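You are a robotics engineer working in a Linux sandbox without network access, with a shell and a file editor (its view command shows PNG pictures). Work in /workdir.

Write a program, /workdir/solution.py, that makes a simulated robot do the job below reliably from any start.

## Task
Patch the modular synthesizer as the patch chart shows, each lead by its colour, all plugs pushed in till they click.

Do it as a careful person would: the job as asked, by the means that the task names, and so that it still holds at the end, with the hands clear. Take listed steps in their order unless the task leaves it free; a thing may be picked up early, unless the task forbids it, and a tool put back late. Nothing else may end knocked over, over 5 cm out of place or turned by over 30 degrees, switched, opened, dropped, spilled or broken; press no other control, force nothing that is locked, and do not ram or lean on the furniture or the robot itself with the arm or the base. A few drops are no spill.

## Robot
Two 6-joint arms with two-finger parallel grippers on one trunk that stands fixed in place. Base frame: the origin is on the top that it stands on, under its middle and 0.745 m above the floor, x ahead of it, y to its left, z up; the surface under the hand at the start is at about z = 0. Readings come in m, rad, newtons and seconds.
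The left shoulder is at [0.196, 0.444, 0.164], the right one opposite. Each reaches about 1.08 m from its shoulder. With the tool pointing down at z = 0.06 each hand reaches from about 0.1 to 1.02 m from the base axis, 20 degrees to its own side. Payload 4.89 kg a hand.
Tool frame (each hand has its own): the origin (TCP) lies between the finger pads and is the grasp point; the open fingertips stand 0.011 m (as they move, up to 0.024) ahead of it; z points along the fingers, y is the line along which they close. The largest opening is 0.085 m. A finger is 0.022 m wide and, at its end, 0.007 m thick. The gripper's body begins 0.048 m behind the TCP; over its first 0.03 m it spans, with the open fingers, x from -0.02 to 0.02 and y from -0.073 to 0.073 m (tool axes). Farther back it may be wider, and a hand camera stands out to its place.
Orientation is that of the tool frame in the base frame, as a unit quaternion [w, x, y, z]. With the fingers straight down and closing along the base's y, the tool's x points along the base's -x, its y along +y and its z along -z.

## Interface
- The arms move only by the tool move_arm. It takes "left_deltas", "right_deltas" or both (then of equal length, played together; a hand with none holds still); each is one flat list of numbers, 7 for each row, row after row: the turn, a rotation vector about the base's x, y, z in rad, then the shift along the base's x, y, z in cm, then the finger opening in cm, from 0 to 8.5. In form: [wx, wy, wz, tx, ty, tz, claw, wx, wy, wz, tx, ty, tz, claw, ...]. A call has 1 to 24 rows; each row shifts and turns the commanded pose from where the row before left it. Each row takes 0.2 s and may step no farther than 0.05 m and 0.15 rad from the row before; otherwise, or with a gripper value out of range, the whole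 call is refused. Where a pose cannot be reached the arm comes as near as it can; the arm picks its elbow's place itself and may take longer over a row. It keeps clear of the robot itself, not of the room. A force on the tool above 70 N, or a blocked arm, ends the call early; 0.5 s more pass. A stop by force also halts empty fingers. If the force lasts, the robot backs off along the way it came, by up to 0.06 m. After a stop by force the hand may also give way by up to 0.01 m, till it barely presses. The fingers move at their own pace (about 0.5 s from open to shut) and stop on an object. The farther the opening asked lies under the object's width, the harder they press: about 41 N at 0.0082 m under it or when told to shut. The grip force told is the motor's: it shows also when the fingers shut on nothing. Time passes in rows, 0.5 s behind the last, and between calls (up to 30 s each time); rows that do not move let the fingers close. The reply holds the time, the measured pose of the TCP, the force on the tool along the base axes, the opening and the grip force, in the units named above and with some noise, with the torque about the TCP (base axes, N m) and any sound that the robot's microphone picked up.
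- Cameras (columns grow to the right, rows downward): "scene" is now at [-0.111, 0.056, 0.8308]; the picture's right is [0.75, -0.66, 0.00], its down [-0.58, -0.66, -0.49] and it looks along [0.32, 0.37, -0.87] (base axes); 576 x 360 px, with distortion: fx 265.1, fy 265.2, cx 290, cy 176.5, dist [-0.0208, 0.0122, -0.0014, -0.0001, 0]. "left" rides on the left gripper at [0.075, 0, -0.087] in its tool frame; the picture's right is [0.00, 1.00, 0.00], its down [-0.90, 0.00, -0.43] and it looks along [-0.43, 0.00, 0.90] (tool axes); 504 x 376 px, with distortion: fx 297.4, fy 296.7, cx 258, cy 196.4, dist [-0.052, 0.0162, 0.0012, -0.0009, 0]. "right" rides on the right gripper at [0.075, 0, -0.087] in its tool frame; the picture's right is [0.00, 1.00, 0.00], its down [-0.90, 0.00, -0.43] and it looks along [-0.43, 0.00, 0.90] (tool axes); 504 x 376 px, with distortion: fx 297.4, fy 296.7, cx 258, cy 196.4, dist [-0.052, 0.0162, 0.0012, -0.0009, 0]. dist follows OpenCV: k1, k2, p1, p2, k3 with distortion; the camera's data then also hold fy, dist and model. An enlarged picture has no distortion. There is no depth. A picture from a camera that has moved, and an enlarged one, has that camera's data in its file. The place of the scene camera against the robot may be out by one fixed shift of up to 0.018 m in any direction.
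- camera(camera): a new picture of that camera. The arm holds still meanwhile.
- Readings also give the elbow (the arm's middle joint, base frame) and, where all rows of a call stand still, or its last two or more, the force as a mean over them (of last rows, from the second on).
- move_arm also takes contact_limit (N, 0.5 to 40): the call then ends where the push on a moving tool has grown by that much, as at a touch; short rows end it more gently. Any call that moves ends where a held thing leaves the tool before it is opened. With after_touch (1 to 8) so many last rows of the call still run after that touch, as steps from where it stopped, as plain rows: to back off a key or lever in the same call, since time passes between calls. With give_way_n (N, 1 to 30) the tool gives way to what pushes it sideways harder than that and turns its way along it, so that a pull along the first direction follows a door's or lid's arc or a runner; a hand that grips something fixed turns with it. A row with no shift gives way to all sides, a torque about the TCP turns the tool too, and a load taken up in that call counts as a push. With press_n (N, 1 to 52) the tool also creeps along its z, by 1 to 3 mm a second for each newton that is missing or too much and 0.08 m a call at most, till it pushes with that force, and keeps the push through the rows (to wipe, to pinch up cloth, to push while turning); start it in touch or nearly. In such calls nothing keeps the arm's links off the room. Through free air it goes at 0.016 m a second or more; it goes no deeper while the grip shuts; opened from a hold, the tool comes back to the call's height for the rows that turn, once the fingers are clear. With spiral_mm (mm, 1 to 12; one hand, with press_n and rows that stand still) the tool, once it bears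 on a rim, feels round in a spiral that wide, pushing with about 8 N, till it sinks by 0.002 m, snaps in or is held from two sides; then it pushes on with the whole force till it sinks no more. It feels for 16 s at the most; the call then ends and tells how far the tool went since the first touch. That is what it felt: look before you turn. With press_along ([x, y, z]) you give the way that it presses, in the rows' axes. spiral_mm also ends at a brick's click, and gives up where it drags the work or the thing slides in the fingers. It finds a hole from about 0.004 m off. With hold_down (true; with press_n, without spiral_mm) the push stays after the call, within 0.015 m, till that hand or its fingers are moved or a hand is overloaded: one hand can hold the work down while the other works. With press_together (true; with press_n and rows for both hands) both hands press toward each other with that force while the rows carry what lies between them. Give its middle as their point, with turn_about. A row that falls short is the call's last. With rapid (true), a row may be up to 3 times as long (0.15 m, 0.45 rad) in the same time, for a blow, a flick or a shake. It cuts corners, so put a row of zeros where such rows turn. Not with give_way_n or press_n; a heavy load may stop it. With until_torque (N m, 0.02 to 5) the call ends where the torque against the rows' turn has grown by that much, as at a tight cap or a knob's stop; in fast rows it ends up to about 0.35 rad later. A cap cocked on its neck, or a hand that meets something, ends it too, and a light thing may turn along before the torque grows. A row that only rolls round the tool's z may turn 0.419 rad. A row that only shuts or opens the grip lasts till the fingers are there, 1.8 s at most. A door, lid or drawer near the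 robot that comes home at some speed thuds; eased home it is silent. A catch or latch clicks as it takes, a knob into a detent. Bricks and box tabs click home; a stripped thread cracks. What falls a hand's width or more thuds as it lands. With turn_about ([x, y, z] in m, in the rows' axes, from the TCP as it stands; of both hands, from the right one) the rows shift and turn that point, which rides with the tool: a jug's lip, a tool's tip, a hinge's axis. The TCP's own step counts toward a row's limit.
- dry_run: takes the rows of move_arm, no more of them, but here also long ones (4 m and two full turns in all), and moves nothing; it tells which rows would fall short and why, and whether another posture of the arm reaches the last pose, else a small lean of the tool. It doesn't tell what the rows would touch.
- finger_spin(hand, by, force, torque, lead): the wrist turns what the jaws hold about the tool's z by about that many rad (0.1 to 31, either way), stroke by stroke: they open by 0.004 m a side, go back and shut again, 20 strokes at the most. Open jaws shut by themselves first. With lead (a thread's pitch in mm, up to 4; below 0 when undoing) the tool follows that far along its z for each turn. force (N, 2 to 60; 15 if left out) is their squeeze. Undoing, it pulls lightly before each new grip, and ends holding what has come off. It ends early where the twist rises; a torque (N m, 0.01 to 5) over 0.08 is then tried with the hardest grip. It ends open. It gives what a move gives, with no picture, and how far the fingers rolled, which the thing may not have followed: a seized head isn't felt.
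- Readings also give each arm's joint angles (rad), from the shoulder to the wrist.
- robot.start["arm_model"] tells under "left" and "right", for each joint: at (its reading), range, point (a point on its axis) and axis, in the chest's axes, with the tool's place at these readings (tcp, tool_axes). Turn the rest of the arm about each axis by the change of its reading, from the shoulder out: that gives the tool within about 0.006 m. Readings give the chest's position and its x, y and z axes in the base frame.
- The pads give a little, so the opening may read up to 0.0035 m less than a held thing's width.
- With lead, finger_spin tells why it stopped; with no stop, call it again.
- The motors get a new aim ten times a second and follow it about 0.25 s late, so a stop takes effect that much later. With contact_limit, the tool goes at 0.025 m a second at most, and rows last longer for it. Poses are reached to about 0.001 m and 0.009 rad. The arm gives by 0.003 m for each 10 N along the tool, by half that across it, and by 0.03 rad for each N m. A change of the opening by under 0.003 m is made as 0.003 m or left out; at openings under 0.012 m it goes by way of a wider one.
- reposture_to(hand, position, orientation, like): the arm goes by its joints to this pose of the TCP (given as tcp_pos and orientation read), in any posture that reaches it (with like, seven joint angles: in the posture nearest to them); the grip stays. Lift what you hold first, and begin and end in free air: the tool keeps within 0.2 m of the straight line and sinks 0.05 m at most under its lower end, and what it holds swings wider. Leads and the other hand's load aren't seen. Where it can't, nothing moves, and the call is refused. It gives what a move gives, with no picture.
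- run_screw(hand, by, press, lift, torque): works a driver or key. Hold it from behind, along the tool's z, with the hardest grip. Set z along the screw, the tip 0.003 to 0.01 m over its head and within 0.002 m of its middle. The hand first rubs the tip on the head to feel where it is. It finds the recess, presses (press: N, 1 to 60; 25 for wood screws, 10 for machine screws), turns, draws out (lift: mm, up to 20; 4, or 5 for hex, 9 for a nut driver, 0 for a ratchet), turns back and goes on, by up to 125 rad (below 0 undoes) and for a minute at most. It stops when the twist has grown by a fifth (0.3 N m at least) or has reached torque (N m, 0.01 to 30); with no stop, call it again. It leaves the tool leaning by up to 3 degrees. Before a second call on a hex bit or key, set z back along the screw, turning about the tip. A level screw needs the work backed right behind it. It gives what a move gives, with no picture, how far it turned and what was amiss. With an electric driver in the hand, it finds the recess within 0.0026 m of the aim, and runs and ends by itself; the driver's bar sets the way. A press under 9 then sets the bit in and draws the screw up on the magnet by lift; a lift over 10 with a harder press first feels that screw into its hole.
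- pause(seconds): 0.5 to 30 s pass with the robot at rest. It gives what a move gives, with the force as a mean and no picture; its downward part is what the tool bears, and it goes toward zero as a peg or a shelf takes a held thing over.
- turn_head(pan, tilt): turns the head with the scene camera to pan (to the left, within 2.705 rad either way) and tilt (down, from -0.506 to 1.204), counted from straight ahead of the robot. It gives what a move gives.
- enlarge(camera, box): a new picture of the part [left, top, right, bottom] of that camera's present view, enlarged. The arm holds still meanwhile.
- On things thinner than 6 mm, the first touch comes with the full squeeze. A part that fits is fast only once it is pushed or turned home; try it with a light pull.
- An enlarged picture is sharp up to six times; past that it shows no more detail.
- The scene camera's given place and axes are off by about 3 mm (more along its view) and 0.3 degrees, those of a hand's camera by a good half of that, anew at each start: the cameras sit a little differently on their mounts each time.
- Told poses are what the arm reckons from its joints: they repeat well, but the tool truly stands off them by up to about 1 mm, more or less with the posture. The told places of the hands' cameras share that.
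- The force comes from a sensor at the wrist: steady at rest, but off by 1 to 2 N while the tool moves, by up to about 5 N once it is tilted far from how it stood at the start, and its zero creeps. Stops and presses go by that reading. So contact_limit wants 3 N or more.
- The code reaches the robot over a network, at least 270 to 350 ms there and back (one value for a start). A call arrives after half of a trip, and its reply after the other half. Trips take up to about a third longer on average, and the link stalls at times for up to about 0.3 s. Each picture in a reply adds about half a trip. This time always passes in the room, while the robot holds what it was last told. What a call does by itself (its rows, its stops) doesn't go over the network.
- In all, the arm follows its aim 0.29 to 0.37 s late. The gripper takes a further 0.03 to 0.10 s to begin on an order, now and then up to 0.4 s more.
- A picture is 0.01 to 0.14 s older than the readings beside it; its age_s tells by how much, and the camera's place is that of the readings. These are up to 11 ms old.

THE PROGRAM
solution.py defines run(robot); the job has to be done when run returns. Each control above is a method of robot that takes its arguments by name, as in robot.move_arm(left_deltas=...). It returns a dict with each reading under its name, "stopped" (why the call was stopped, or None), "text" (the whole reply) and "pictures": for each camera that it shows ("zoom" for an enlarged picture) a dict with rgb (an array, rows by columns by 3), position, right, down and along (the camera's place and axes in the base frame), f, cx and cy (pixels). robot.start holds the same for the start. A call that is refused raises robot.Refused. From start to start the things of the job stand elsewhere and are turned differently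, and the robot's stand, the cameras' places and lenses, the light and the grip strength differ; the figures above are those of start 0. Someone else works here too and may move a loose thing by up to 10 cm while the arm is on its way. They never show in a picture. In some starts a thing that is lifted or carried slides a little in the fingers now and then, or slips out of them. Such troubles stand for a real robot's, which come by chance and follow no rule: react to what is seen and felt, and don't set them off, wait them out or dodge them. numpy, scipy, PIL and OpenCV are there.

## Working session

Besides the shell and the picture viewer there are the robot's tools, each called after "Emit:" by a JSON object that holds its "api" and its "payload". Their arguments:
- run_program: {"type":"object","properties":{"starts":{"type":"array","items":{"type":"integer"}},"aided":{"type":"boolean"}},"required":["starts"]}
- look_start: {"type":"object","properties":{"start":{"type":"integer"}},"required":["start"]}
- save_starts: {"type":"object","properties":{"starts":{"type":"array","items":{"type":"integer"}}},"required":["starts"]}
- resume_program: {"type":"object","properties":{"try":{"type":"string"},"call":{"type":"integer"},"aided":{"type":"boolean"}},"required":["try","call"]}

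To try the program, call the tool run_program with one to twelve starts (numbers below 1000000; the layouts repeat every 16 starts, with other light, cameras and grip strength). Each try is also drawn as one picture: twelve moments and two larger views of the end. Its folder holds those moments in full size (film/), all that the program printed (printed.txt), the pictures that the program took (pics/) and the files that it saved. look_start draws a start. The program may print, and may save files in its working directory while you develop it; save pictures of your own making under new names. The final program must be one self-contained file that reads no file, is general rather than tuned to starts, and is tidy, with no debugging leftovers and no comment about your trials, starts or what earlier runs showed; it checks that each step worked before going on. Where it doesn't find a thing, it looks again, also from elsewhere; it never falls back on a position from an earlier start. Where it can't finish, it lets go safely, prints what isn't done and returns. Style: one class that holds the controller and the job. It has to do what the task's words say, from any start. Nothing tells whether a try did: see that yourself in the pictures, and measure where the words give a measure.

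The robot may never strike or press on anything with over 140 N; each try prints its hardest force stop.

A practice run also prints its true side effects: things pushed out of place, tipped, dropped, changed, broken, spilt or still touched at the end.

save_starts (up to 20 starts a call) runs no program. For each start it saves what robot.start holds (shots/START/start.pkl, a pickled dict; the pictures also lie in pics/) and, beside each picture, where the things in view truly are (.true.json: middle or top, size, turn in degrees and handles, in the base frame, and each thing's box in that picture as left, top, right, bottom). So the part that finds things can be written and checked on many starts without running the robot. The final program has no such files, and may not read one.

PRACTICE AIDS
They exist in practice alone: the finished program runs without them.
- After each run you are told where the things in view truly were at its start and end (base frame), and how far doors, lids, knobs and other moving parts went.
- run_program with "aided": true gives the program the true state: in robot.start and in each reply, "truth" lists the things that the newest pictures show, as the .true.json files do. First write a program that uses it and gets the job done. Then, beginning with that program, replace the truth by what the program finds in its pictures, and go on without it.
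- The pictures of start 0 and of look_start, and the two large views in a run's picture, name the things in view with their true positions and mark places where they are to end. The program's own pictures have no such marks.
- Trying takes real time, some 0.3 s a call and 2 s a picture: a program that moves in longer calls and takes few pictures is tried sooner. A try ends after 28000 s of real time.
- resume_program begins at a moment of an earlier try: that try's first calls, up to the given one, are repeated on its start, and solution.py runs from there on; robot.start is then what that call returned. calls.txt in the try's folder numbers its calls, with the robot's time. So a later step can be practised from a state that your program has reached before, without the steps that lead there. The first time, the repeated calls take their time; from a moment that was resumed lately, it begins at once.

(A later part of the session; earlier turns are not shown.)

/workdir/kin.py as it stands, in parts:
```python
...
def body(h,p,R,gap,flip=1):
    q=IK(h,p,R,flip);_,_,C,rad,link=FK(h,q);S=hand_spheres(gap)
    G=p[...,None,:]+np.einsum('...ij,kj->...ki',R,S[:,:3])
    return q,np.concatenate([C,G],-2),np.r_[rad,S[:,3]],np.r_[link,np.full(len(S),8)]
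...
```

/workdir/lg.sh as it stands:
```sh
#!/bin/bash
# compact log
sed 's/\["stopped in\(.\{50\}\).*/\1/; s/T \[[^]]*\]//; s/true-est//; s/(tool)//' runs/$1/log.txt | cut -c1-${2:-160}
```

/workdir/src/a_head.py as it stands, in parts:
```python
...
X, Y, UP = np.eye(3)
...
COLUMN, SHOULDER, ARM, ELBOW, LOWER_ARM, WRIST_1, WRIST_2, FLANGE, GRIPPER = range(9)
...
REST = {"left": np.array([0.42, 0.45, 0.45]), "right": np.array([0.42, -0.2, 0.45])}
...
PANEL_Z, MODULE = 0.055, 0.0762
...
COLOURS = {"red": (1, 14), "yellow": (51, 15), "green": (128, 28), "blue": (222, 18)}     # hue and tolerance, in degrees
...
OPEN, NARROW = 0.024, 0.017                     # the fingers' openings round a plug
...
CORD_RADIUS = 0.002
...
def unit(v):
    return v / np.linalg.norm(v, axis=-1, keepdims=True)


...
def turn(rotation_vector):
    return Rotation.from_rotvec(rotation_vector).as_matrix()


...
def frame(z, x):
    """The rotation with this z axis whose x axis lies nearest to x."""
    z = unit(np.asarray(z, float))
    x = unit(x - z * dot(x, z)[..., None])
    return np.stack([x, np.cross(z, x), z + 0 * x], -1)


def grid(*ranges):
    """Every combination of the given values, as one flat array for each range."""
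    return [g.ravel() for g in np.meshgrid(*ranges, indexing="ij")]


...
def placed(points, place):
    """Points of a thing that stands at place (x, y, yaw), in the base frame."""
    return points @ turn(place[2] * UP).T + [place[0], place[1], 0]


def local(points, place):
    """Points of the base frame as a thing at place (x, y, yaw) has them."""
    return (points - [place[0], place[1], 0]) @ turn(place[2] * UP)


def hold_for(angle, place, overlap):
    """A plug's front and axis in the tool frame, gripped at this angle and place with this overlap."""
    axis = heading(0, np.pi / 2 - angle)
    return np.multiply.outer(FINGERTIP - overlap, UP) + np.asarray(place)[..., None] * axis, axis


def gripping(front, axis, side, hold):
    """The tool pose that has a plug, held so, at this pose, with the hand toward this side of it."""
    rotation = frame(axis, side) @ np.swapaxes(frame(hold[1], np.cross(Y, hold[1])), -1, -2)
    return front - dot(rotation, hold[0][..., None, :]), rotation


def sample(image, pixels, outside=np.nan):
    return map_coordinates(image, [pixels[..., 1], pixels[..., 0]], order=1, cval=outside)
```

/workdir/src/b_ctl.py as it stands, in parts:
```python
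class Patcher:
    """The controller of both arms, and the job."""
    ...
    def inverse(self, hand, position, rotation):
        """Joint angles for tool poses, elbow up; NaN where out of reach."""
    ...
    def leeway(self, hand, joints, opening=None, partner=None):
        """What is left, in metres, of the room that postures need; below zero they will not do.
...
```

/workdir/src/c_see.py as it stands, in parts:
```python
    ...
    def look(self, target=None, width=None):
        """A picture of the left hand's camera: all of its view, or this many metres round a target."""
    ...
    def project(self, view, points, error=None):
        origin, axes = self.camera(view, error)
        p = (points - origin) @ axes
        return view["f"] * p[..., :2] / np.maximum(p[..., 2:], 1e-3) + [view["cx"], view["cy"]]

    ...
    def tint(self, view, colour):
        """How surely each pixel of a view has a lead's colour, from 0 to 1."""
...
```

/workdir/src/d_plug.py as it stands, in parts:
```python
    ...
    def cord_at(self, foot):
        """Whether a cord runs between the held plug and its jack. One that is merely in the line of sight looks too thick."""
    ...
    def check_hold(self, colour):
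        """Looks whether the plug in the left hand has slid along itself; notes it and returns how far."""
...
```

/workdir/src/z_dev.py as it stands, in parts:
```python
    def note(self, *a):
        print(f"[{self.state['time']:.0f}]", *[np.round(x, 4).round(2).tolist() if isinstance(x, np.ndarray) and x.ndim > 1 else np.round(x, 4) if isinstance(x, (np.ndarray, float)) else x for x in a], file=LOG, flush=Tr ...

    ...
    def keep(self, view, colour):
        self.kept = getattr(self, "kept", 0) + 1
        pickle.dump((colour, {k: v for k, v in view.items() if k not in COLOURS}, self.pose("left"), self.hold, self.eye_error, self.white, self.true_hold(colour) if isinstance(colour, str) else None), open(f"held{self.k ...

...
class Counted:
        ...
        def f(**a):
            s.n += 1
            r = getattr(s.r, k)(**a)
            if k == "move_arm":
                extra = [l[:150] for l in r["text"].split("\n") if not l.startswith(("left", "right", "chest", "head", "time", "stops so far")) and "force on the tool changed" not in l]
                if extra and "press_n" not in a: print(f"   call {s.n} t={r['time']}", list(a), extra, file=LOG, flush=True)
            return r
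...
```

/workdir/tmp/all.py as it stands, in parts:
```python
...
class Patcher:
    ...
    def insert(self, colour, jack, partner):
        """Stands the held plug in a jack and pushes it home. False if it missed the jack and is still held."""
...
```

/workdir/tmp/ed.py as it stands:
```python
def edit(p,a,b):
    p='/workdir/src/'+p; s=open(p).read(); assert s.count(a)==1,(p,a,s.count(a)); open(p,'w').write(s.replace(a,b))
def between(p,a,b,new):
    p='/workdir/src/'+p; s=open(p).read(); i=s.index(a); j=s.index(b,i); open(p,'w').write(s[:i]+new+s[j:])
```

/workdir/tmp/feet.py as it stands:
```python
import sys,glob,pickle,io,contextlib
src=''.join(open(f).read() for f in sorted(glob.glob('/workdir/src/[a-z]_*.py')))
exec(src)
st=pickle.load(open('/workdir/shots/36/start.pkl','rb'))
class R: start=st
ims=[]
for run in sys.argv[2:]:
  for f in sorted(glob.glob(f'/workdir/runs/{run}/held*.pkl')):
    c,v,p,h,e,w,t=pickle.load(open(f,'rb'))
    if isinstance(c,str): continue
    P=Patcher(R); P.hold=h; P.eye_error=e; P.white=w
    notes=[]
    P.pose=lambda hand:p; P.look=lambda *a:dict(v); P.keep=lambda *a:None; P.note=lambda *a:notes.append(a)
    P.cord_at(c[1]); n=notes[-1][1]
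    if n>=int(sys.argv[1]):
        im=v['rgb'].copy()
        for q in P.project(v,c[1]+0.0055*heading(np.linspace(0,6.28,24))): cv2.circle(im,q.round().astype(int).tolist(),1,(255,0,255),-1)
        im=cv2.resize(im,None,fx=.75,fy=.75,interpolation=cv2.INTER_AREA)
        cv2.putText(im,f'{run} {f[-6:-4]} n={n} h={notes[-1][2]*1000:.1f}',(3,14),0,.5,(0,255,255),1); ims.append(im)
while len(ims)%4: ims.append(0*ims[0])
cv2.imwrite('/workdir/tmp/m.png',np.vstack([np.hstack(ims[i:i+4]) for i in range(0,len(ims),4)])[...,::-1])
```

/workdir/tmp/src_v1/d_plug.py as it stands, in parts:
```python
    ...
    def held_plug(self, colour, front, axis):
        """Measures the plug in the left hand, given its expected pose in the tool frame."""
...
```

View /workdir/tmp/m.png

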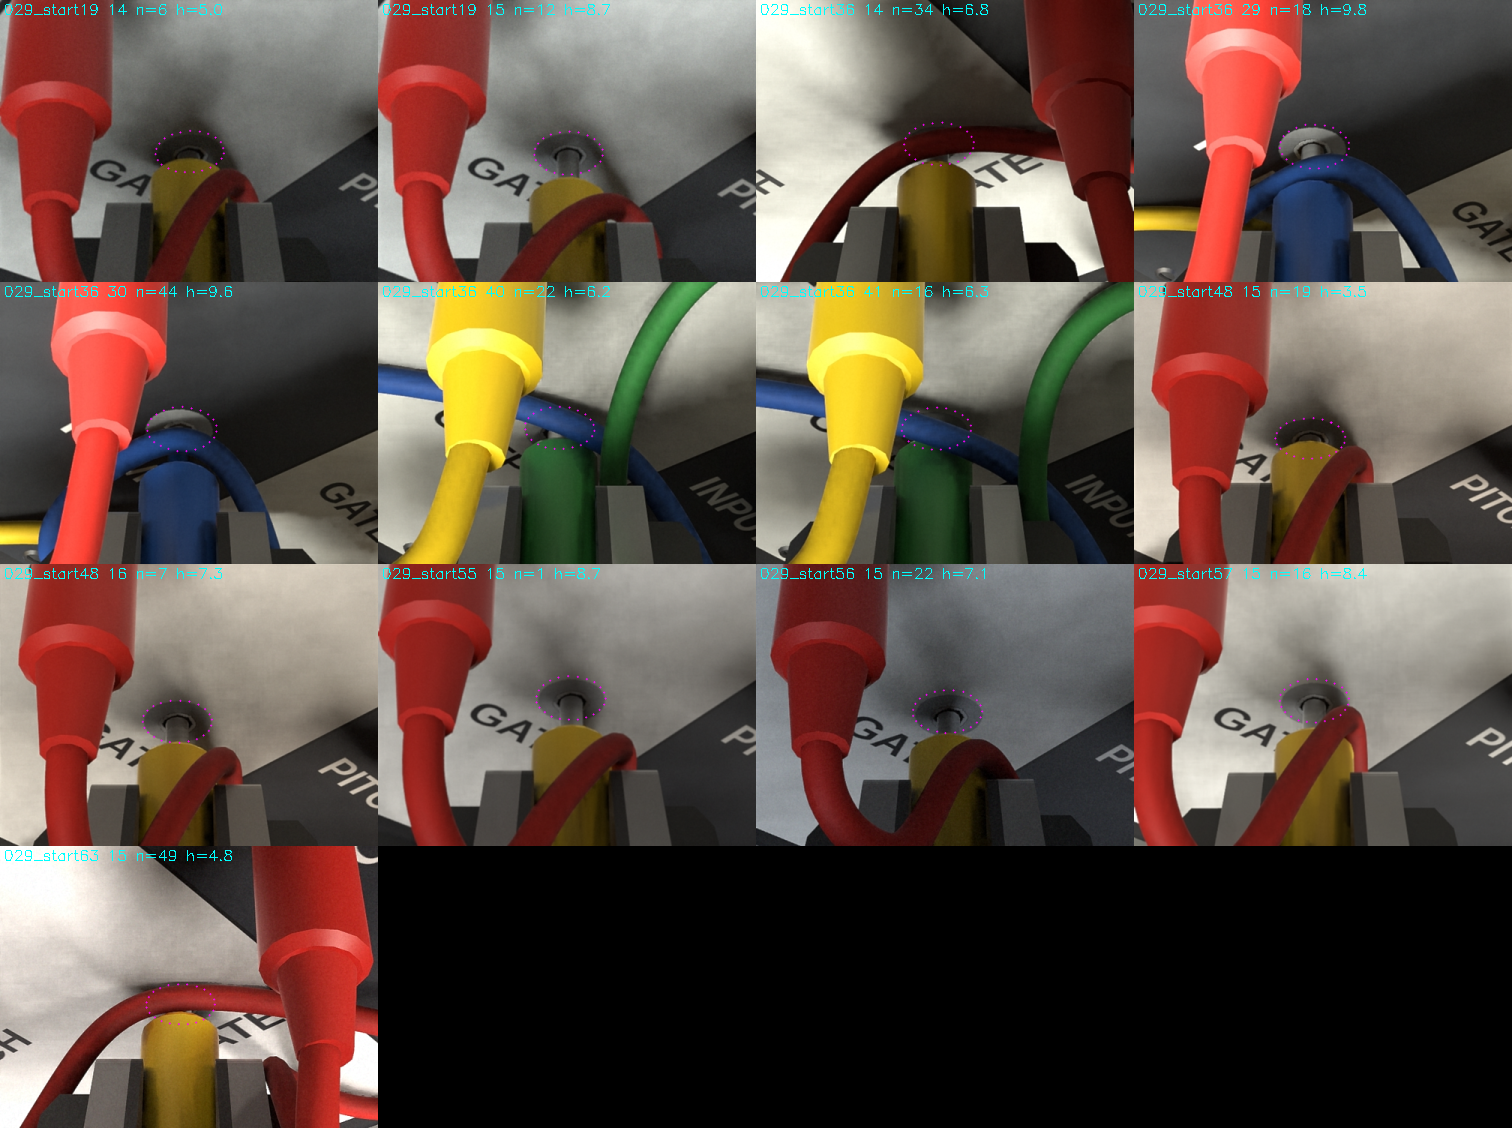

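```bash
cd /workdir && ./lg.sh 029_start36 170 | awk -F'[][]' '$2>=655 && $2<=800 || $2>=975' | grep -v "panel\|legend\|call" | head -120
```

```text
[667] side 48.0
[667] held -0.7 0.7531 ('', [-0.5, -0.3, -0.3], 'tilt', 1, 0)
[670] held -0.4 0.5253 ('', [-0.5, 0.1, -0.3], 'tilt', 1, 0)
[672] hover [0.2738 0.3933 0.055 ] ('', [0.2, -0.3, 0.0], 'tilt', 1, 0)
[675] entered [0.2787 0.3987 0.1002] F [0.0, -0.7, 0.3]  gap 0.0115 37.1  row 12 (left hand): the force on the tool changed
[675]    cord blue [1.06, 1.06, 1.06, 1.06, 1.06, 1.06, 1.4]
[675] cord at 18 0.0098
[684] drawn out True [0.2791 0.3985 0.1207] F [0.2, -0.5, -0.4]  gap 0.0115 37.1 []
[706] circled 48 of 48 [0.2758 0.4103 0.1073] F [0.3, -0.5, -0.3]  gap 0.0115 37.0 []
[707] hover [0.2738 0.3933 0.055 ] ('', [-0.8, 0.7, 0.0], 'tilt', 0, 0)
[711] entered [0.2787 0.3987 0.1   ] F [-0.1, -0.8, 0.2]  gap 0.0115 36.6  row 12 (left hand): the force on the tool changed
[711]    cord blue [1.03, 1.03, 1.03, 1.03, 1.03, 1.03, 1.03, 1.04, 1.04, 1.04, 1.04, 1.08, 1.2, 1.24, 1.24]
[711] cord at 44 0.0096
[719] drawn out True [0.2788 0.3988 0.1204] F [0.3, -0.6, -0.2]  gap 0.0115 36.1 []
[743] circled 42 of 48 [0.2875 0.4062 0.1072] F [0.4, -0.6, 0.0]  gap 0.0115 36.6 []
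[744] hover [0.2738 0.3933 0.055 ] ('', [0.2, 0.7, 0.0], 'tilt', 0, 0)
[748] entered [0.2789 0.3989 0.0998] F [0.1, -0.5, 0.4]  gap 0.0115 36.7  row 12 (left hand): the force on the tool changed
[750] pressed 20 {} [0.2788 0.399  0.0951] F [-2.5, -2.6, 20.4]  gap 0.0115 36.9 []
[753] pressed 30 {} [0.2796 0.3996 0.0939] F [-5.9, -1.7, 28.2]  gap 0.0115 37.0 []
[755] pressed 40 {} [0.2799 0.3998 0.0898] F [-6.3, -1.7, 37.9]  gap 0.0115 36.3 []
[758] pressed 4 {} [0.2792 0.3997 0.0901] F [1.5, 0.4, 3.3]  gap 0.0115 37.2 []
[761] drawn out False [0.2794 0.3993 0.0908] F [0.1, 0.0, 0.3]  gap 0.0115 36.8  row 8 (left hand): the force on the tool changed 
[782] took seated [0.2775 0.386  0.1112] F [-5.5, -6.5, 4.7]  gap 0.008 36.4 []
[785] pressed 25 {} [0.2783 0.3858 0.11  ] F [-7.9, -8.4, 21.3]  gap 0.0077 37.2 []
[787] pressed 35 {} [0.2808 0.3874 0.1064] F [-3.4, -2.1, 33.7]  gap 0.0073 36.7 ['heard: snap']
[790] pressed 4 {} [0.2804 0.388  0.1064] F [1.6, -0.9, 5.6]  gap 0.0073 36.5 []
[795] ===== green 10
[976] held 0.6 0.7663 ('', [0.4, -0.5, 0.7], 'tilt', 0, 0)
[978] hover [0.2692 0.3177 0.055 ] ('', [0.8, 0.3, -1.0], 'tilt', 0, 0)
[980] entered [0.2748 0.3231 0.1031] F [-0.1, -1.0, 1.1]  gap 0.0119 37.2  row 8 (left hand): the force on the tool changed 
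[986] pressed 12 {'spiral_mm': 4} [0.2749 0.3225 0.0949] F [-0.3, 0.0, 0.8]  gap 0.0119 37.2 ['the left tool went since the first touch: [-0.0002, -0.0006, -0.0081]', 'st
[986]    cord blue [1.04, 1.04, 1.04, 1.04, 1.06, 1.08, 1.08, 1.08]
[986] cord at 22 0.0062
[994] drawn out True [0.2749 0.3227 0.1148] F [-0.2, -0.2, -0.7]  gap 0.0119 37.0 []
[1017] circled 48 of 48 [0.2703 0.3116 0.1055] F [-0.7, 0.3, 0.7]  gap 0.0119 37.0 []
[1018] hover [0.2692 0.3177 0.055 ] ('', [-0.2, 0.3, -1.0], 'tilt', 1, 0)
[1020] entered [0.2745 0.3236 0.1028] F [-0.6, -1.2, 0.7]  gap 0.0119 35.8  row 8 (left hand): the force on the tool changed 
[1025] pressed 12 {'spiral_mm': 4} [0.274  0.3238 0.095 ] F [0.6, -0.3, 1.6]  gap 0.0119 36.8 ['the left tool went since the first touch: [0.0001, 0.0004, -0.0051]', 'sto
[1025]    cord blue [0.97, 0.97, 1.0, 1.1, 1.1, 1.1]
[1025] cord at 16 0.0063
[1034] drawn out True [0.2739 0.3239 0.115 ] F [0.2, -0.3, 0.0]  gap 0.0119 37.5 []
[1056] circled 48 of 48 [0.2623 0.3235 0.1058] F [0.3, -0.1, -0.1]  gap 0.0119 36.8 []
[1057] hover [0.2692 0.3177 0.055 ] ('', [-0.2, 0.3, -1.0], 'tilt', 1, 0)
[1060] entered [0.2734 0.323  0.0979] F [0.4, -0.4, -3.2]  gap 0.0119 36.8  row 12 (left hand): the force on the tool changed
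[1063] pressed 20 {} [0.2743 0.3235 0.0921] F [-2.9, -1.4, 14.4]  gap 0.0119 36.8 []
[1065] pressed 30 {} [0.2743 0.3235 0.0889] F [-5.7, -3.1, 26.0]  gap 0.0119 37.5 ['heard: snap']
[1068] pressed 4 {} [0.2741 0.3233 0.0889] F [-1.5, -1.6, 4.6]  gap 0.0119 37.4 []
[1086] inspected 0 [[-1.0, 0.71], [-0.4, 0.63]] ('', [-0.2, -0.6, 0.0], 'tilt', 0, 0)
[1086] inspected 3 [[-0.3, 0.66], [-0.1, 0.73]] ('', [-0.1, -0.6, 0.0], 'tilt', 0, 0)
[1086] inspected 1 [[-0.3, 0.64], [-0.1, 0.71]] ('', [0.3, -1.1, 0.0], 'tilt', 0, 0)
[1086] inspected 4 [[-10.8, 0.51], [-0.0, 0.71]] ('', [0.4, -1.0, 0.0], 'tilt', 0, 0)
[1093] inspected 6 [[-4.0, 0.5], [0.3, 0.6]] ('', [-0.3, -1.0, 0.0], 'tilt', 0, 0)
[1093] inspected 9 [[-1.3, 0.74], [0.3, 0.79]] ('', [-0.3, -0.9, 0.0], 'tilt', 1, 0)
[1093] inspected 10 [[-2.2, 0.67], [-0.4, 0.83]] ('', [0.1, -0.3, 0.0], 'tilt', 1, 0)
[1093] inspected 7 [[1.5, 0.28], [-10.3, 0.35]] ('', [0.1, -0.4, 0.0], 'tilt', 1, 0)
[1097] inspected 6 [[-4.2, 0.51], [-0.0, 0.63], [-1.1, 0.73]] ('', [-0.4, -0.7, 0.0], 'tilt', 0, 0)
[1097] inspected 9 [[-1.5, 0.72], [-0.0, 0.84], [0.1, 0.79]] ('', [-0.4, -0.7, 0.0], 'tilt', 1, 0)
[1097] inspected 10 [[-2.7, 0.67], [-0.5, 0.8], [-0.0, 0.52]] ('', [0.0, -0.1, 0.0], 'tilt', 1, 0)
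[1097] inspected 7 [[0.9, 0.28], [-10.6, 0.36], [-13.8, 0.46]] ('', [0.1, -0.1, 0.0], 'tilt', 1, 0)
[1102] inspected 6 [[-3.8, 0.51], [0.1, 0.56], [-1.5, 0.7], [-1.3, 0.68]] ('', [-0.4, -1.0, 0.0], 'tilt', 0, 0)
[1102] inspected 9 [[-1.1, 0.73], [0.2, 0.77], [-0.2, 0.74], [-14.0, 0.24]] ('', [-0.4, -1.0, 0.0], 'tilt', 1, 0)
[1102] inspected 10 [[-2.1, 0.67], [-0.5, 0.84], [-0.4, 0.55], [-1.8, 0.77]] ('', [0.1, -0.4, 0.0], 'tilt', 1, 0)
[1102] inspected 7 [[1.2, 0.28], [-10.4, 0.34], [-14.0, 0.47], [-1.6, 0.52]] ('', [0.0, -0.4, 0.0], 'tilt', 1, 0)
[1107] inspected 6 [[-4.2, 0.48], [0.3, 0.63], [-1.1, 0.68], [-1.6, 0.68], [-0.5, 0.58]] ('', [-0.3, -0.9, 0.0], 'tilt', 0, 0)
[1107] inspected 9 [[-1.5, 0.74], [0.3, 0.82], [0.1, 0.72], [-13.9, 0.25], [-0.3, 0.73]] ('', [-0.3, -0.8, 0.0], 'tilt', 1, 0)
[1107] inspected 10 [[-2.5, 0.67], [-0.4, 0.82], [-0.2, 0.55], [-2.2, 0.75], [-1.3, 0.8]] ('', [0.1, -0.2, 0.0], 'tilt', 1, 0)
[1107] inspected 7 [[1.4, 0.28], [-10.3, 0.36], [-13.8, 0.47], [-1.9, 0.52], [-0.0, 0.54]] ('', [0.2, -0.3, 0.0], 'tilt', 1, 0)
[1119] took seated [0.3011 0.3529 0.108 ] F [-1.0, -1.5, 0.4]  gap 0.0066 35.5 []
[1122] pressed 25 {} [0.3019 0.3524 0.1079] F [-5.7, -1.9, 24.2]  gap 0.0066 35.6 []
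[1124] pressed 4 {} [0.3015 0.3526 0.1079] F [-1.3, -1.3, 3.6]  gap 0.0066 35.6 []
[1143] inspected 0 [[-0.9, 0.7], [-0.3, 0.72]] ('', [0.1, -0.3, 0.0], 'tilt', 0, 0)
[1143] inspected 3 [[-0.8, 0.74], [0.3, 0.76]] ('', [-0.1, -0.3, 0.0], 'tilt', 0, 0)
[1143] inspected 1 [[-1.0, 0.71], [-0.2, 0.7]] ('', [0.5, -0.7, 0.0], 'tilt', 0, 0)
[1143] inspected 4 [[-10.0, 0.47], [-0.3, 0.72]] ('', [0.3, -0.7, 0.0], 'tilt', 0, 0)
[1150] inspected 9 [[-1.9, 0.74], [-0.6, 0.73]] ('', [-0.1, -0.8, 0.0], 'tilt', 0, 0)
[1150] inspected 10 [[-1.7, 0.51], [-0.8, 0.76]] ('', [0.3, -0.2, 0.0], 'tilt', 1, 0)
[1150] inspected 7 [[1.4, 0.25], [-8.9, 0.35]] ('', [0.4, -0.2, 0.0], 'tilt', 0, 0)
[1150] inspected 6 [[-0.7, 0.47], [0.2, 0.57]] ('', [0.9, -0.8, 0.0], 'tilt', 1, 0)
[1154] inspected 9 [[-2.1, 0.74], [-0.7, 0.78], [0.4, 0.67]] ('', [-0.2, -0.6, 0.0], 'tilt', 0, 0)
[1154] inspected 10 [[-2.0, 0.52], [-1.0, 0.82], [-0.1, 0.59]] ('', [0.2, -0.0, 0.0], 'tilt', 1, 0)
[1154] inspected 7 [[0.9, 0.27], [-9.4, 0.35], [-14.0, 0.43]] ('', [0.2, -0.0, 0.0], 'tilt', 0, 0)
[1154] inspected 6 [[-3.5, 0.49], [-0.1, 0.58], [-0.1, 0.64]] ('', [0.8, -0.6, 0.0], 'tilt', 1, 0)
[1160] inspected 9 [[-1.6, 0.74], [-0.9, 0.68], [0.3, 0.63], [-14.0, 0.22]] ('', [-0.3, -0.9, 0.0], 'tilt', 0, 0)
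[1160] inspected 10 [[-1.4, 0.54], [-0.8, 0.71], [-0.4, 0.58], [-1.9, 0.79]] ('', [0.2, -0.3, 0.0], 'tilt', 1, 0)
[1160] inspected 7 [[1.3, 0.27], [-8.9, 0.36], [-14.0, 0.41], [-1.7, 0.62]] ('', [0.2, -0.4, 0.0], 'tilt', 0, 0)
[1160] inspected 6 [[-3.1, 0.5], [-0.0, 0.52], [-0.6, 0.61], [-1.7, 0.71]] ('', [0.7, -0.9, 0.0], 'tilt', 1, 0)
[1164] inspected 9 [[-1.8, 0.74], [-0.7, 0.73], [0.6, 0.62], [-14.0, 0.22], [-0.7, 0.72]] ('', [-0.2, -0.8, -0.0], 'tilt', 0, 0)
[1164] inspected 10 [[-1.7, 0.52], [-0.9, 0.76], [-0.3, 0.58], [-2.2, 0.8], [-0.9, 0.71]] ('', [0.3, -0.2, -0.0], 'tilt', 1, 0)
[1164] inspected 7 [[1.4, 0.26], [-8.9, 0.35], [-14.0, 0.43], [-2.0, 0.62], [-0.2, 0.54]] ('', [0.3, -0.2, -0.0], 'tilt', 0, 0)
[1164] inspected 6 [[-3.2, 0.47], [0.1, 0.57], [-0.5, 0.59], [-1.9, 0.71], [-0.6, 0.6]] ('', [0.9, -0.8, -0.0], 'tilt', 1, 0)
```

```bash
cd /workdir && ./lg.sh 029_start63 170 | awk -F'[][]' '$2>=320 && $2<=410 || $2>=770 && $2<=935' | grep -v "legend" | head -120
```

```text
[321] hover [0.2744 0.4938 0.055 ] ('', [0.6, 0.2, 0.0], 'tilt', 1, 0)
[324] entered [0.2805 0.4898 0.1023] F [0.1, 1.1, 0.5]  gap 0.012 41.8  row 9 (left hand): the force on the tool changed 
[328] pressed 12 {'spiral_mm': 4} [0.2802 0.4899 0.0937] F [0.2, 0.8, 1.0]  gap 0.012 41.9 ['the left tool went since the first touch: [-0.0006, -0.0001, -0.0083]', 'stop
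[328]    cord red [1.01, 1.02, 1.03, 1.03, 1.03, 1.03, 1.03, 1.03, 1.03, 1.03, 1.04, 1.05, 1.05, 1.05, 1.05, 1.05, 1.05]
[328] cord at 49 0.0048
[336] drawn out True [0.2793 0.4899 0.1137] F [-0.1, 0.4, -1.3]  gap 0.012 41.7 []
[360] circled 49 of 49 [0.2897 0.4972 0.1061] F [0.0, -1.1, -1.2]  gap 0.012 41.6 []
[361] hover [0.2744 0.4938 0.055 ] ('', [0.6, 0.2, 0.0], 'tilt', 1, 0)
[364] entered [0.28   0.4904 0.1015] F [-0.5, 0.7, -0.3]  gap 0.012 41.7  row 10 (left hand): the force on the tool changed
[367] pressed 12 {'spiral_mm': 4} [0.2802 0.4898 0.0936] F [0.6, 0.5, 0.2]  gap 0.012 42.1 ['the left tool went since the first touch: [-0.0004, -0.0002, -0.0082]', 'stop
[367] cord at 0 0.0046
[370] pressed 20 {} [0.2802 0.4899 0.0891] F [-4.5, -0.5, 19.4]  gap 0.012 42.8 ['heard: snap']
[373] pressed 25 {} [0.2803 0.4899 0.089 ] F [-5.5, -0.7, 23.0]  gap 0.012 41.6 []
[375] pressed 4 {} [0.28   0.49   0.0891] F [-0.8, 0.7, 6.0]  gap 0.012 41.4 []
[381] ===== yellow 6
[381] call 214
[386] panel [306.1638 401.8933  79.9586] 17 17 0.1422
[390] spotted [(0.74, [0.241, 0.699, 0.006])]
[396] measured 0.9993 [0.2368 0.6988 0.0062] [-0.6502  0.7461 -0.1432] ('', [0.1, 0.4, 0.2], 'tilt', 82, 82)
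[401] pick 0.013 [82.  0.] 0.006 True 1.0 [ 0.2963 -0.1609  0.0125]
[408] gripped [0.246  0.6895 0.0263] F [-0.5, 0.1, -0.6]  gap 0.012 41.7 []
[773] ===== green 7
[773] call 449
[779] panel [306.3721 401.9619  80.0113] 13 13 0.139
[784] spotted [(0.67, [0.326, 0.22, 0.006])]
[790] measured 0.7353 [0.328  0.219  0.0068] [ 0.1651 -0.3284 -0.93  ] ('', [-0.1, 2.4, 6.0], 'tilt', 23, 22)
[790] aside [0.1086 0.0043 0.0089 0.0069]
[798] pick 0.054 [50. 20.] 0.0025 True 1.0 [-0.9076  7.5597  0.274 ]
[803] TROUBLE the fingers do not get round the green plug
[813] ===== green 7
[813] call 473
[815] panel [306.3111 401.8083  79.7608] 13 13 0.1412
[820] spotted []
[822] spotted [(0.65, [0.328, 0.222, 0.006])]
[828] measured 0.804 [0.3267 0.2214 0.0129] [ 0.1475 -0.3126 -0.9384] ('', [0.9, 0.2, -0.3], 'tilt', 23, 20)
[835] pick 0.013 [66. 20.] 0.0035 False 1.0 [0.1542 0.0731 0.3598]
[842] gripped [0.3247 0.2099 0.0391] F [1.3, 0.5, 0.5]  gap 0.012 41.8 []
[850] vise [0.3  0.26 0.21] [-0.4697 -0.8135  0.3429]
[855] held -0.3 0.1396 ('', [21.6, -1.2, 15.0], 'tilt', 107, 110)
[855] TROUBLE the green plug has slipped from the fingers
[869] put down [0.3345 0.1106 0.0314] [ 0.0049 -0.2925  0.0314]
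[879] ===== green 7
[879] call 516
[881] panel [306.2224 401.9476  79.5531] 13 13 0.1143
[886] spotted [(0.82, [0.333, 0.102, 0.006])]
[892] measured 0.9407 [0.3316 0.1005 0.0064] [ 0.0577 -0.9595 -0.2757] ('', [1.0, -1.1, -0.4], 'tilt', 74, 74)
[898] pick 0.013 [74.  0.] 0.008 True 1.0 [ 0.2804 -0.5798 -0.0661]
[906] gripped [0.3309 0.1126 0.0272] F [0.2, 0.5, -0.6]  gap 0.0116 41.4 []
[911] vise [0.32 0.26 0.24] [ 0.     -0.9888  0.1494]
[916] held 1.1 0.7496 ('', [-0.1, -0.5, 2.1], 'tilt', 98, 98)
[922] vise [0.3198 0.2306 0.2444] F [0.6, -3.0, -1.6]  gap 0.0036 37.2 []
[928] in vise 0.9983 [ 0.4438  0.0216 -0.17  ] [0.0015 0.0573 0.    ] ('', [-0.0, -1.6, -1.5], 'tilt', 98, 99)
[932] regripped [0.3197 0.2944 0.2434] F [1.6, -0.3, -1.4]  gap 0.0116 41.7 []
[935] held 0.6 0.9069 ('', [-0.4, -0.3, 1.7], 'tilt', 99, 99)
```

```bash
cd /workdir && cat > tmp/second.py <<'EOF'
import sys,re,glob,numpy as np
for run in sorted(glob.glob('runs/02[269]_*')):
    L=open(run+'/log.txt').read().split('\n'); out=[]; cur=None; hops=0; lay='';side=''
    for l in L:
        m=re.search(r'===== (\w+) (\d+)',l)
        if m:
            cur=(m[1],int(m[2])); got=False
            if cur[1] in (0,1,9,10): hops=0
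        if 'circled' in l: hops+=1
        m=re.search(r'\] side (\S+)',l)
        if m: side=int(float(m[1]))
        m=re.search(r'lay out \[([^]]*)\]',l)
        if m: lay=[round(float(x)*100) for x in m[1].split()][:2]
        m=re.search(r'panel \[([^]]*)\]',l)
        if m: P=np.array(m[1].split(),float)[:3]/1000
        m=re.search(r'measured (\S+) \[([^]]*)\] \[([^]]*)\]',l)
        if m and cur and cur[1] in(3,6,4,7) and not got and float(m[1])>.7:
            got=True; f=np.array(m[2].split(),float); a=np.array(m[3].split(),float); c,s=np.cos(P[2]),np.sin(P[2]); d=f[:2]-P[:2]
            out.append(f"{cur[0][0]}{'*'*hops:2s} s{side:4d} {str(lay):10s}({(c*d[0]+s*d[1])*100:4.0f},{(-s*d[0]+c*d[1])*100:4.0f},{np.degrees(np.arcsin(-a[2])):3.0f})")
    print(run[5:],' | '.join(out))
EOF
python3 tmp/second.py
```

```text
022_start16 r   s  12           (  -3,  28,  3) | y   s  36           (  -4,  20, 19) | b   s -12           (   4, -23, 19) | g   s -48           (   0, -23, 43)
022_start17 r   s  12           (  -1,  30,  2)
022_start18 r   s  18           (  -3,  26,  2) | y   s  42           (  -4,  24,  4) | b   s  -6           (  10, -22, 19) | g   s -42           (   1, -23, 43)
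022_start19 r   s  18           (  -2,  30,  2) | y   s -30           (  -4,  34,  1) | b   s  -6           (   0, -31,  7) | b   s  -6           (   0, -31,  7) | b   s  -6           (   0, -31,  7) | b   s  -6           (   0, -31,  7)
022_start24 r   s  12           (  -3,  27,  4) | y   s  42           (  -4,  35, -0) | b   s  -6           (   4, -26, 13) | g   s -36           (  -6, -22, 16)
022_start26 r   s  30           (  -3,  28,  3) | y   s  36           (  -5,  23,  4) | b   s   6           (   1, -30,  1) | b   s   6           (   1, -29,  0) | b   s   6           (   1, -29,  0) | b   s   6           (   1, -29, -0)
022_start28 r   s  18           (  -1,  31,  2) | y   s -30           (  -1,  31, 13) | b   s -12           (   1, -20, -0) | b   s -18           (   4, -17, 11) | b   s -18           (   5, -18,-18)
022_start31 r   s   6           (  -2,  30,  2) | y   s -36           (  -3,  33,  5) | b   s -12           (   3, -24, 10) | b   s -12           (   3, -24,  9) | b   s -12           (   3, -24,  8) | g   s -36           (  -2, -23,  4)
026_start33 r   s  12 [-4, 30]  (  -6,  31,  1) | y   s  42 [2, 30]   (  -3,  25, 10) | b   s -12 [2, -30]  (  -2, -21, 40) | g   s -42 [6, -30]  (  -2, -24,  7)
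026_start35 r   s  18 [0, 30]   (  -4,  30,  4) | y   s  48 [2, 30]   ( -14,  27,  5) | b   s  -6 [-10, -30](  -5, -24, 32) | g   s -30 [2, -30]  (  -3, -24,  5)
026_start36 r   s   0 [-4, 30]  (  -6,  31,  4) | y   s -42 [2, 30]   (  -3,  33, -0) | b   s -18 [2, -30]  (  -3, -25, 14) | g   s -42 [2, -30]  (   2, -24, 40)
026_start37 r   s  12 [0, 30]   (  -4,  30,  4) | y   s  42 [2, 30]   (  -3,  20, 49) | b   s  -6 [0, -30]  (  -3, -24, 32) | g   s -36 [6, -30]  (  -2, -24,  7)
026_start42 r   s  30 [-8, 30]  ( -10,  26,  5) | y   s  48 [2, 30]   (  -3,  22,  9) | b   s   6 [-8, -30] (  -1, -23, 38) | g   s -36 [2, -30]  (   2, -23, 44)
026_start44 r   s  18 [2, 30]   (  -1,  30,  3) | y   s -24 [2, 30]   (  -4,  33,  2) | b   s  -6 [8, -30]  (   6, -22, 43) | g   s -30 [2, -30]  (   3, -25, 36)
026_start45 r   s  18 [2, 30]   (  -4,  29,  1) | y   s  48 [2, 30]   (  -3,  28,  0) | b   s  -6 [-8, -30] (  -9, -23,  1) | g   s -36 [6, -30]  (  -2, -23, 13)
026_start46 r   s  12 [-4, 30]  ( -10,  28,  0) | y   s  42 [2, 30]   (  -3,  25, 19) | b   s   0 [-6, -30] (  -8, -24,  1) | g   s -36 [4, -30]  (  -3, -24,  5)
029_start19 r   s  18 [0, 30]   (  -3,  30,  4) | y** s  48 [2, 30]   ( -15,  24,  8) | b   s  -6 [-10, -30](  -4, -23, 33) | g   s -30 [2, -30]  (  -3, -24,  6)
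029_start36 r   s   0 [-4, 30]  (  -6,  31,  4) | y*  s -42 [2, 30]   (  -7,  30, -0) | b   s -18 [2, -30]  (  -3, -25, 14) | g   s -42 [2, -30]  (   2, -24, 40)
029_start48 r   s  12 [-6, 30]  (  -9,  29,  3) | y** s  36 [2, 30]   (  -9,  16,  7) | y** s  36 [2, 30]   (  -9,  15,  8) | y** s  36 [2, 30]   (  -9,  16,  9) | y** s  36 [2, 30]   (  -9,  16,  8) | y** s  36 [2, 30]   (  -9,  16, 13) | y** s  36 [2, 30]   (  -9,  16,  9)
029_start50 r   s  18 [-4, 30]  (  -8,  26,  0) | y   s  42 [2, 30]   (  -3,  25,  0) | b   s  -6 [6, -30]  (   6, -21, 34) | g   s -42 [4, -30]  (   1, -22, 46)
029_start54 r   s  30 [2, 30]   (  -1,  30,  0) | y   s  60 [2, 30]   (  -2,  25,  0) | b   s   6 [-10, -30]( -11, -24,  1) | g   s -24 [0, -30]  (  -4, -25,  1)
029_start55 r   s  12 [-4, 30]  (  -9,  31, 14) | y   s  42 [2, 30]   (  -3,  20, 19) | b   s -12 [-8, -30] (  -9, -23,  1) | g   s -36 [2, -30]  (  -3, -23,  8)
029_start56 r   s  12 [0, 30]   (  -3,  20, 42) | y*  s  42 [2, 30]   (  -5,  22, 19) | b   s  -6 [0, -30]  (  -1, -23,  6) | g   s -36 [6, -30]  (  -3, -24, 17)
029_start57 r   s   6 [2, 30]   (  -3,  27,  3) | y*  s  36 [2, 30]   (  -3,  25,  0) | b   s -12 [6, -30]  (  -0, -25, 22) | g   s -42 [4, -30]  (   1, -23, 42)
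029_start59 r   s  12 [2, 30]   (  -8,  35, 13) | y   s  36 [2, 30]   (  -4,  25,  3) | b   s -12 [4, -30]  (  -1, -25, 16) | g   s -42 [2, -30]  (   2, -24, 39)
029_start63 r   s   6 [2, 30]   (  -3,  28,  0) | y*  s -36 [2, 30]   (  -5,  30,  8) | b   s -12 [6, -30]  (   4, -22,  3) | g   s -36 [2, -30]  (   1, -18, 68) | g   s -36 [2, -30]  (   1, -18, 70) | g   s -36 [2, -30]  (   0, -30, 16)
```

```bash
cd /workdir && cat > tmp/q.py <<'EOF'
import sys,glob,pickle
src=''.join(open(f).read() for f in sorted(glob.glob('/workdir/src/[a-z]_*.py')))
exec(src)
st=pickle.load(open('/workdir/shots/0/start.pkl','rb'))
class R: start=st
P=Patcher(R); P.__dict__.update(pickle.load(open('runs/029_start48/state224.pkl','rb')))
print(P.shoulder, P.synth, local(P.shoulder['left'],P.synth))
j=P.inverse('left',REST['left'],frame(-UP,-X)); print(j)
c,r,p=P.body('left',j)
print(np.c_[local(c,P.synth),r,p][p<=ARM])
P.state['right_joint angles']=np.insert(P.inverse('right',REST['right'],frame(-UP,-Y)),2,0)
for pt,ax in [((-0.105,0.10,0.02),(0.17,0.9,-0.4)),((-0.11,0.08,0.04),(0.1,0.7,-0.7)),((-0.115,0.06,0.06),(0.1,0.5,-0.8)),((-0.11,0.05,0.09),(-0.3,0.2,-0.8)),((-0.09,0.06,0.11),(-0.9,-0.2,-0.3))]:
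    axis=turn(P.synth[2]*UP)@unit(np.array(ax)); front=placed(np.array(pt),P.synth)+0.1*axis; place=0.1
    angle, roll, overlap = grid(np.radians([90, 82, 74, 66, 58, 50, 98, 106]),np.radians([0, 5, -5, 10, -10, 15, -15, 20, -20, 30, -30, 45, -45, 90, -90, 135, -135, 180]),(0.008,0.006))
    hold = hold_for(angle, place, overlap)
    sides = turn(roll[:, None] * axis) @ frame(axis, UP)[:, 0]
    positions, rotations = gripping(front, axis, sides, hold)
    above = positions - 0.07 * rotations[..., 2]
    joints = P.inverse("left", np.array([positions, above]), np.array([rotations] * 2))
    w=P.leeway('left',joints,OPEN).min(0)
    print(pt,(w>0).sum(),w.max(), np.degrees([angle[w.argmax()],roll[w.argmax()]]))
EOF
python3 tmp/q.py; tail -5 runs/029_start48/log.txt; tail -3 runs/029_start48/calls.txt
```

```text
{'left': array([0.06  , 0.4199, 0.1639]), 'right': array([ 0.06  , -0.4201,  0.1639])} [ 0.2674  0.4132 -0.1781] [-0.2053 -0.0302  0.1639]
[-0.4634 -0.3255  1.5706  1.2451  1.5708 -0.4634]
[[-0.2053 -0.0302  0.0239  0.07    0.    ]
 [-0.2053 -0.0302  0.0989  0.07    0.    ]
 [-0.2053 -0.0302  0.1739  0.07    0.    ]
 [-0.1814 -0.0622  0.1639  0.06    1.    ]
 [-0.1461 -0.1095  0.1639  0.06    1.    ]
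 [-0.1108 -0.1567  0.1639  0.06    1.    ]
 [-0.1407 -0.1541  0.2302  0.05    2.    ]
 [-0.1559 -0.1654  0.2863  0.05    2.    ]
 [-0.171  -0.1768  0.3423  0.05    2.    ]
 [-0.1862 -0.1881  0.3984  0.05    2.    ]
 [-0.2013 -0.1994  0.4545  0.05    2.    ]
 [-0.2165 -0.2107  0.5105  0.05    2.    ]
 [-0.2316 -0.222   0.5666  0.05    2.    ]]
(-0.105, 0.1, 0.02) 0 -0.0023026184005923564 [106. -45.]
(-0.11, 0.08, 0.04) 6 0.0029032632367384384 [ 98. -20.]
(-0.115, 0.06, 0.06) 18 0.007852544354240812 [ 98. -10.]
(-0.11, 0.05, 0.09) 4 0.0069602956667018795 [50. 90.]
(-0.09, 0.06, 0.11) 10 0.005675501805958888 [50. 90.]
[1136] spotted [(0.96, [0.205, 0.58, 0.006]), (0.69, [0.231, 0.436, 0.061]), (0.58, [0.254, 0.458, 0.061]), (0.52, [0.153, 0.467, 0.006])]
[1142] measured 1.0 [0.2051 0.582  0.006 ] [ 0.3408  0.9266 -0.1592] ('true-est', [0.7, 0.2, -0.8], 'tilt', 82, 81)
[1142] aside [0.0557 0.0066 0.0022 0.    ]
[1164] spotted [(0.54, [0.148, 0.474, 0.006])]
[1171] TROUBLE no yellow plug is found within reach
786 1171.4 s enlarge
787 1172.0 s enlarge
788 1172.5 s camera
```

```bash
cd /workdir && cat > tmp/e30.py <<'EOF'
exec(open('/workdir/tmp/ed.py').read())
between('d_plug.py','    def cord_at(self, foot):','    def check_hold(','''    def cord_at(self, foot):
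        """Whether a cord runs between the held plug and its jack. One that is merely in the line of sight looks too thick."""
        view = self.look(foot, 0.06)
        self.keep(view, ("foot", foot))
        swing, height = grid(np.radians(np.arange(-70, 71, 5)), np.linspace(0.002, self.held_plug()[0][2] - PANEL_Z - 0.002, 3))
        nearest = 0.0065 * unit((view["position"] - foot) * [1, 1, 0])
        pixels = self.project(view, foot + turn(np.outer(swing, UP)) @ nearest + np.outer(height, UP))
        radius = CORD_RADIUS * view["scale"]
        disc = cv2.getStructuringElement(cv2.MORPH_ELLIPSE, (2 * int(radius) + 1,) * 2)
        covered = 0
        for colour in COLOURS:
            inside = cv2.distanceTransform((self.tint(view, colour) > 0.5).astype(np.uint8), cv2.DIST_L2, 5) / radius
            covered += np.mean((sample(inside, pixels, 0) > 0.5) & (sample(cv2.dilate(inside, disc), pixels, 0) < 1.25))
        self.note("cord at", round(100 * covered), self.held_plug()[0][2] - PANEL_Z)
        return covered > 0.15

''')
EOF
python3 tmp/e30.py; python3 tmp/feet.py 1 028_start36 $(ls runs | grep ^029)
```

```text
(no output)
```

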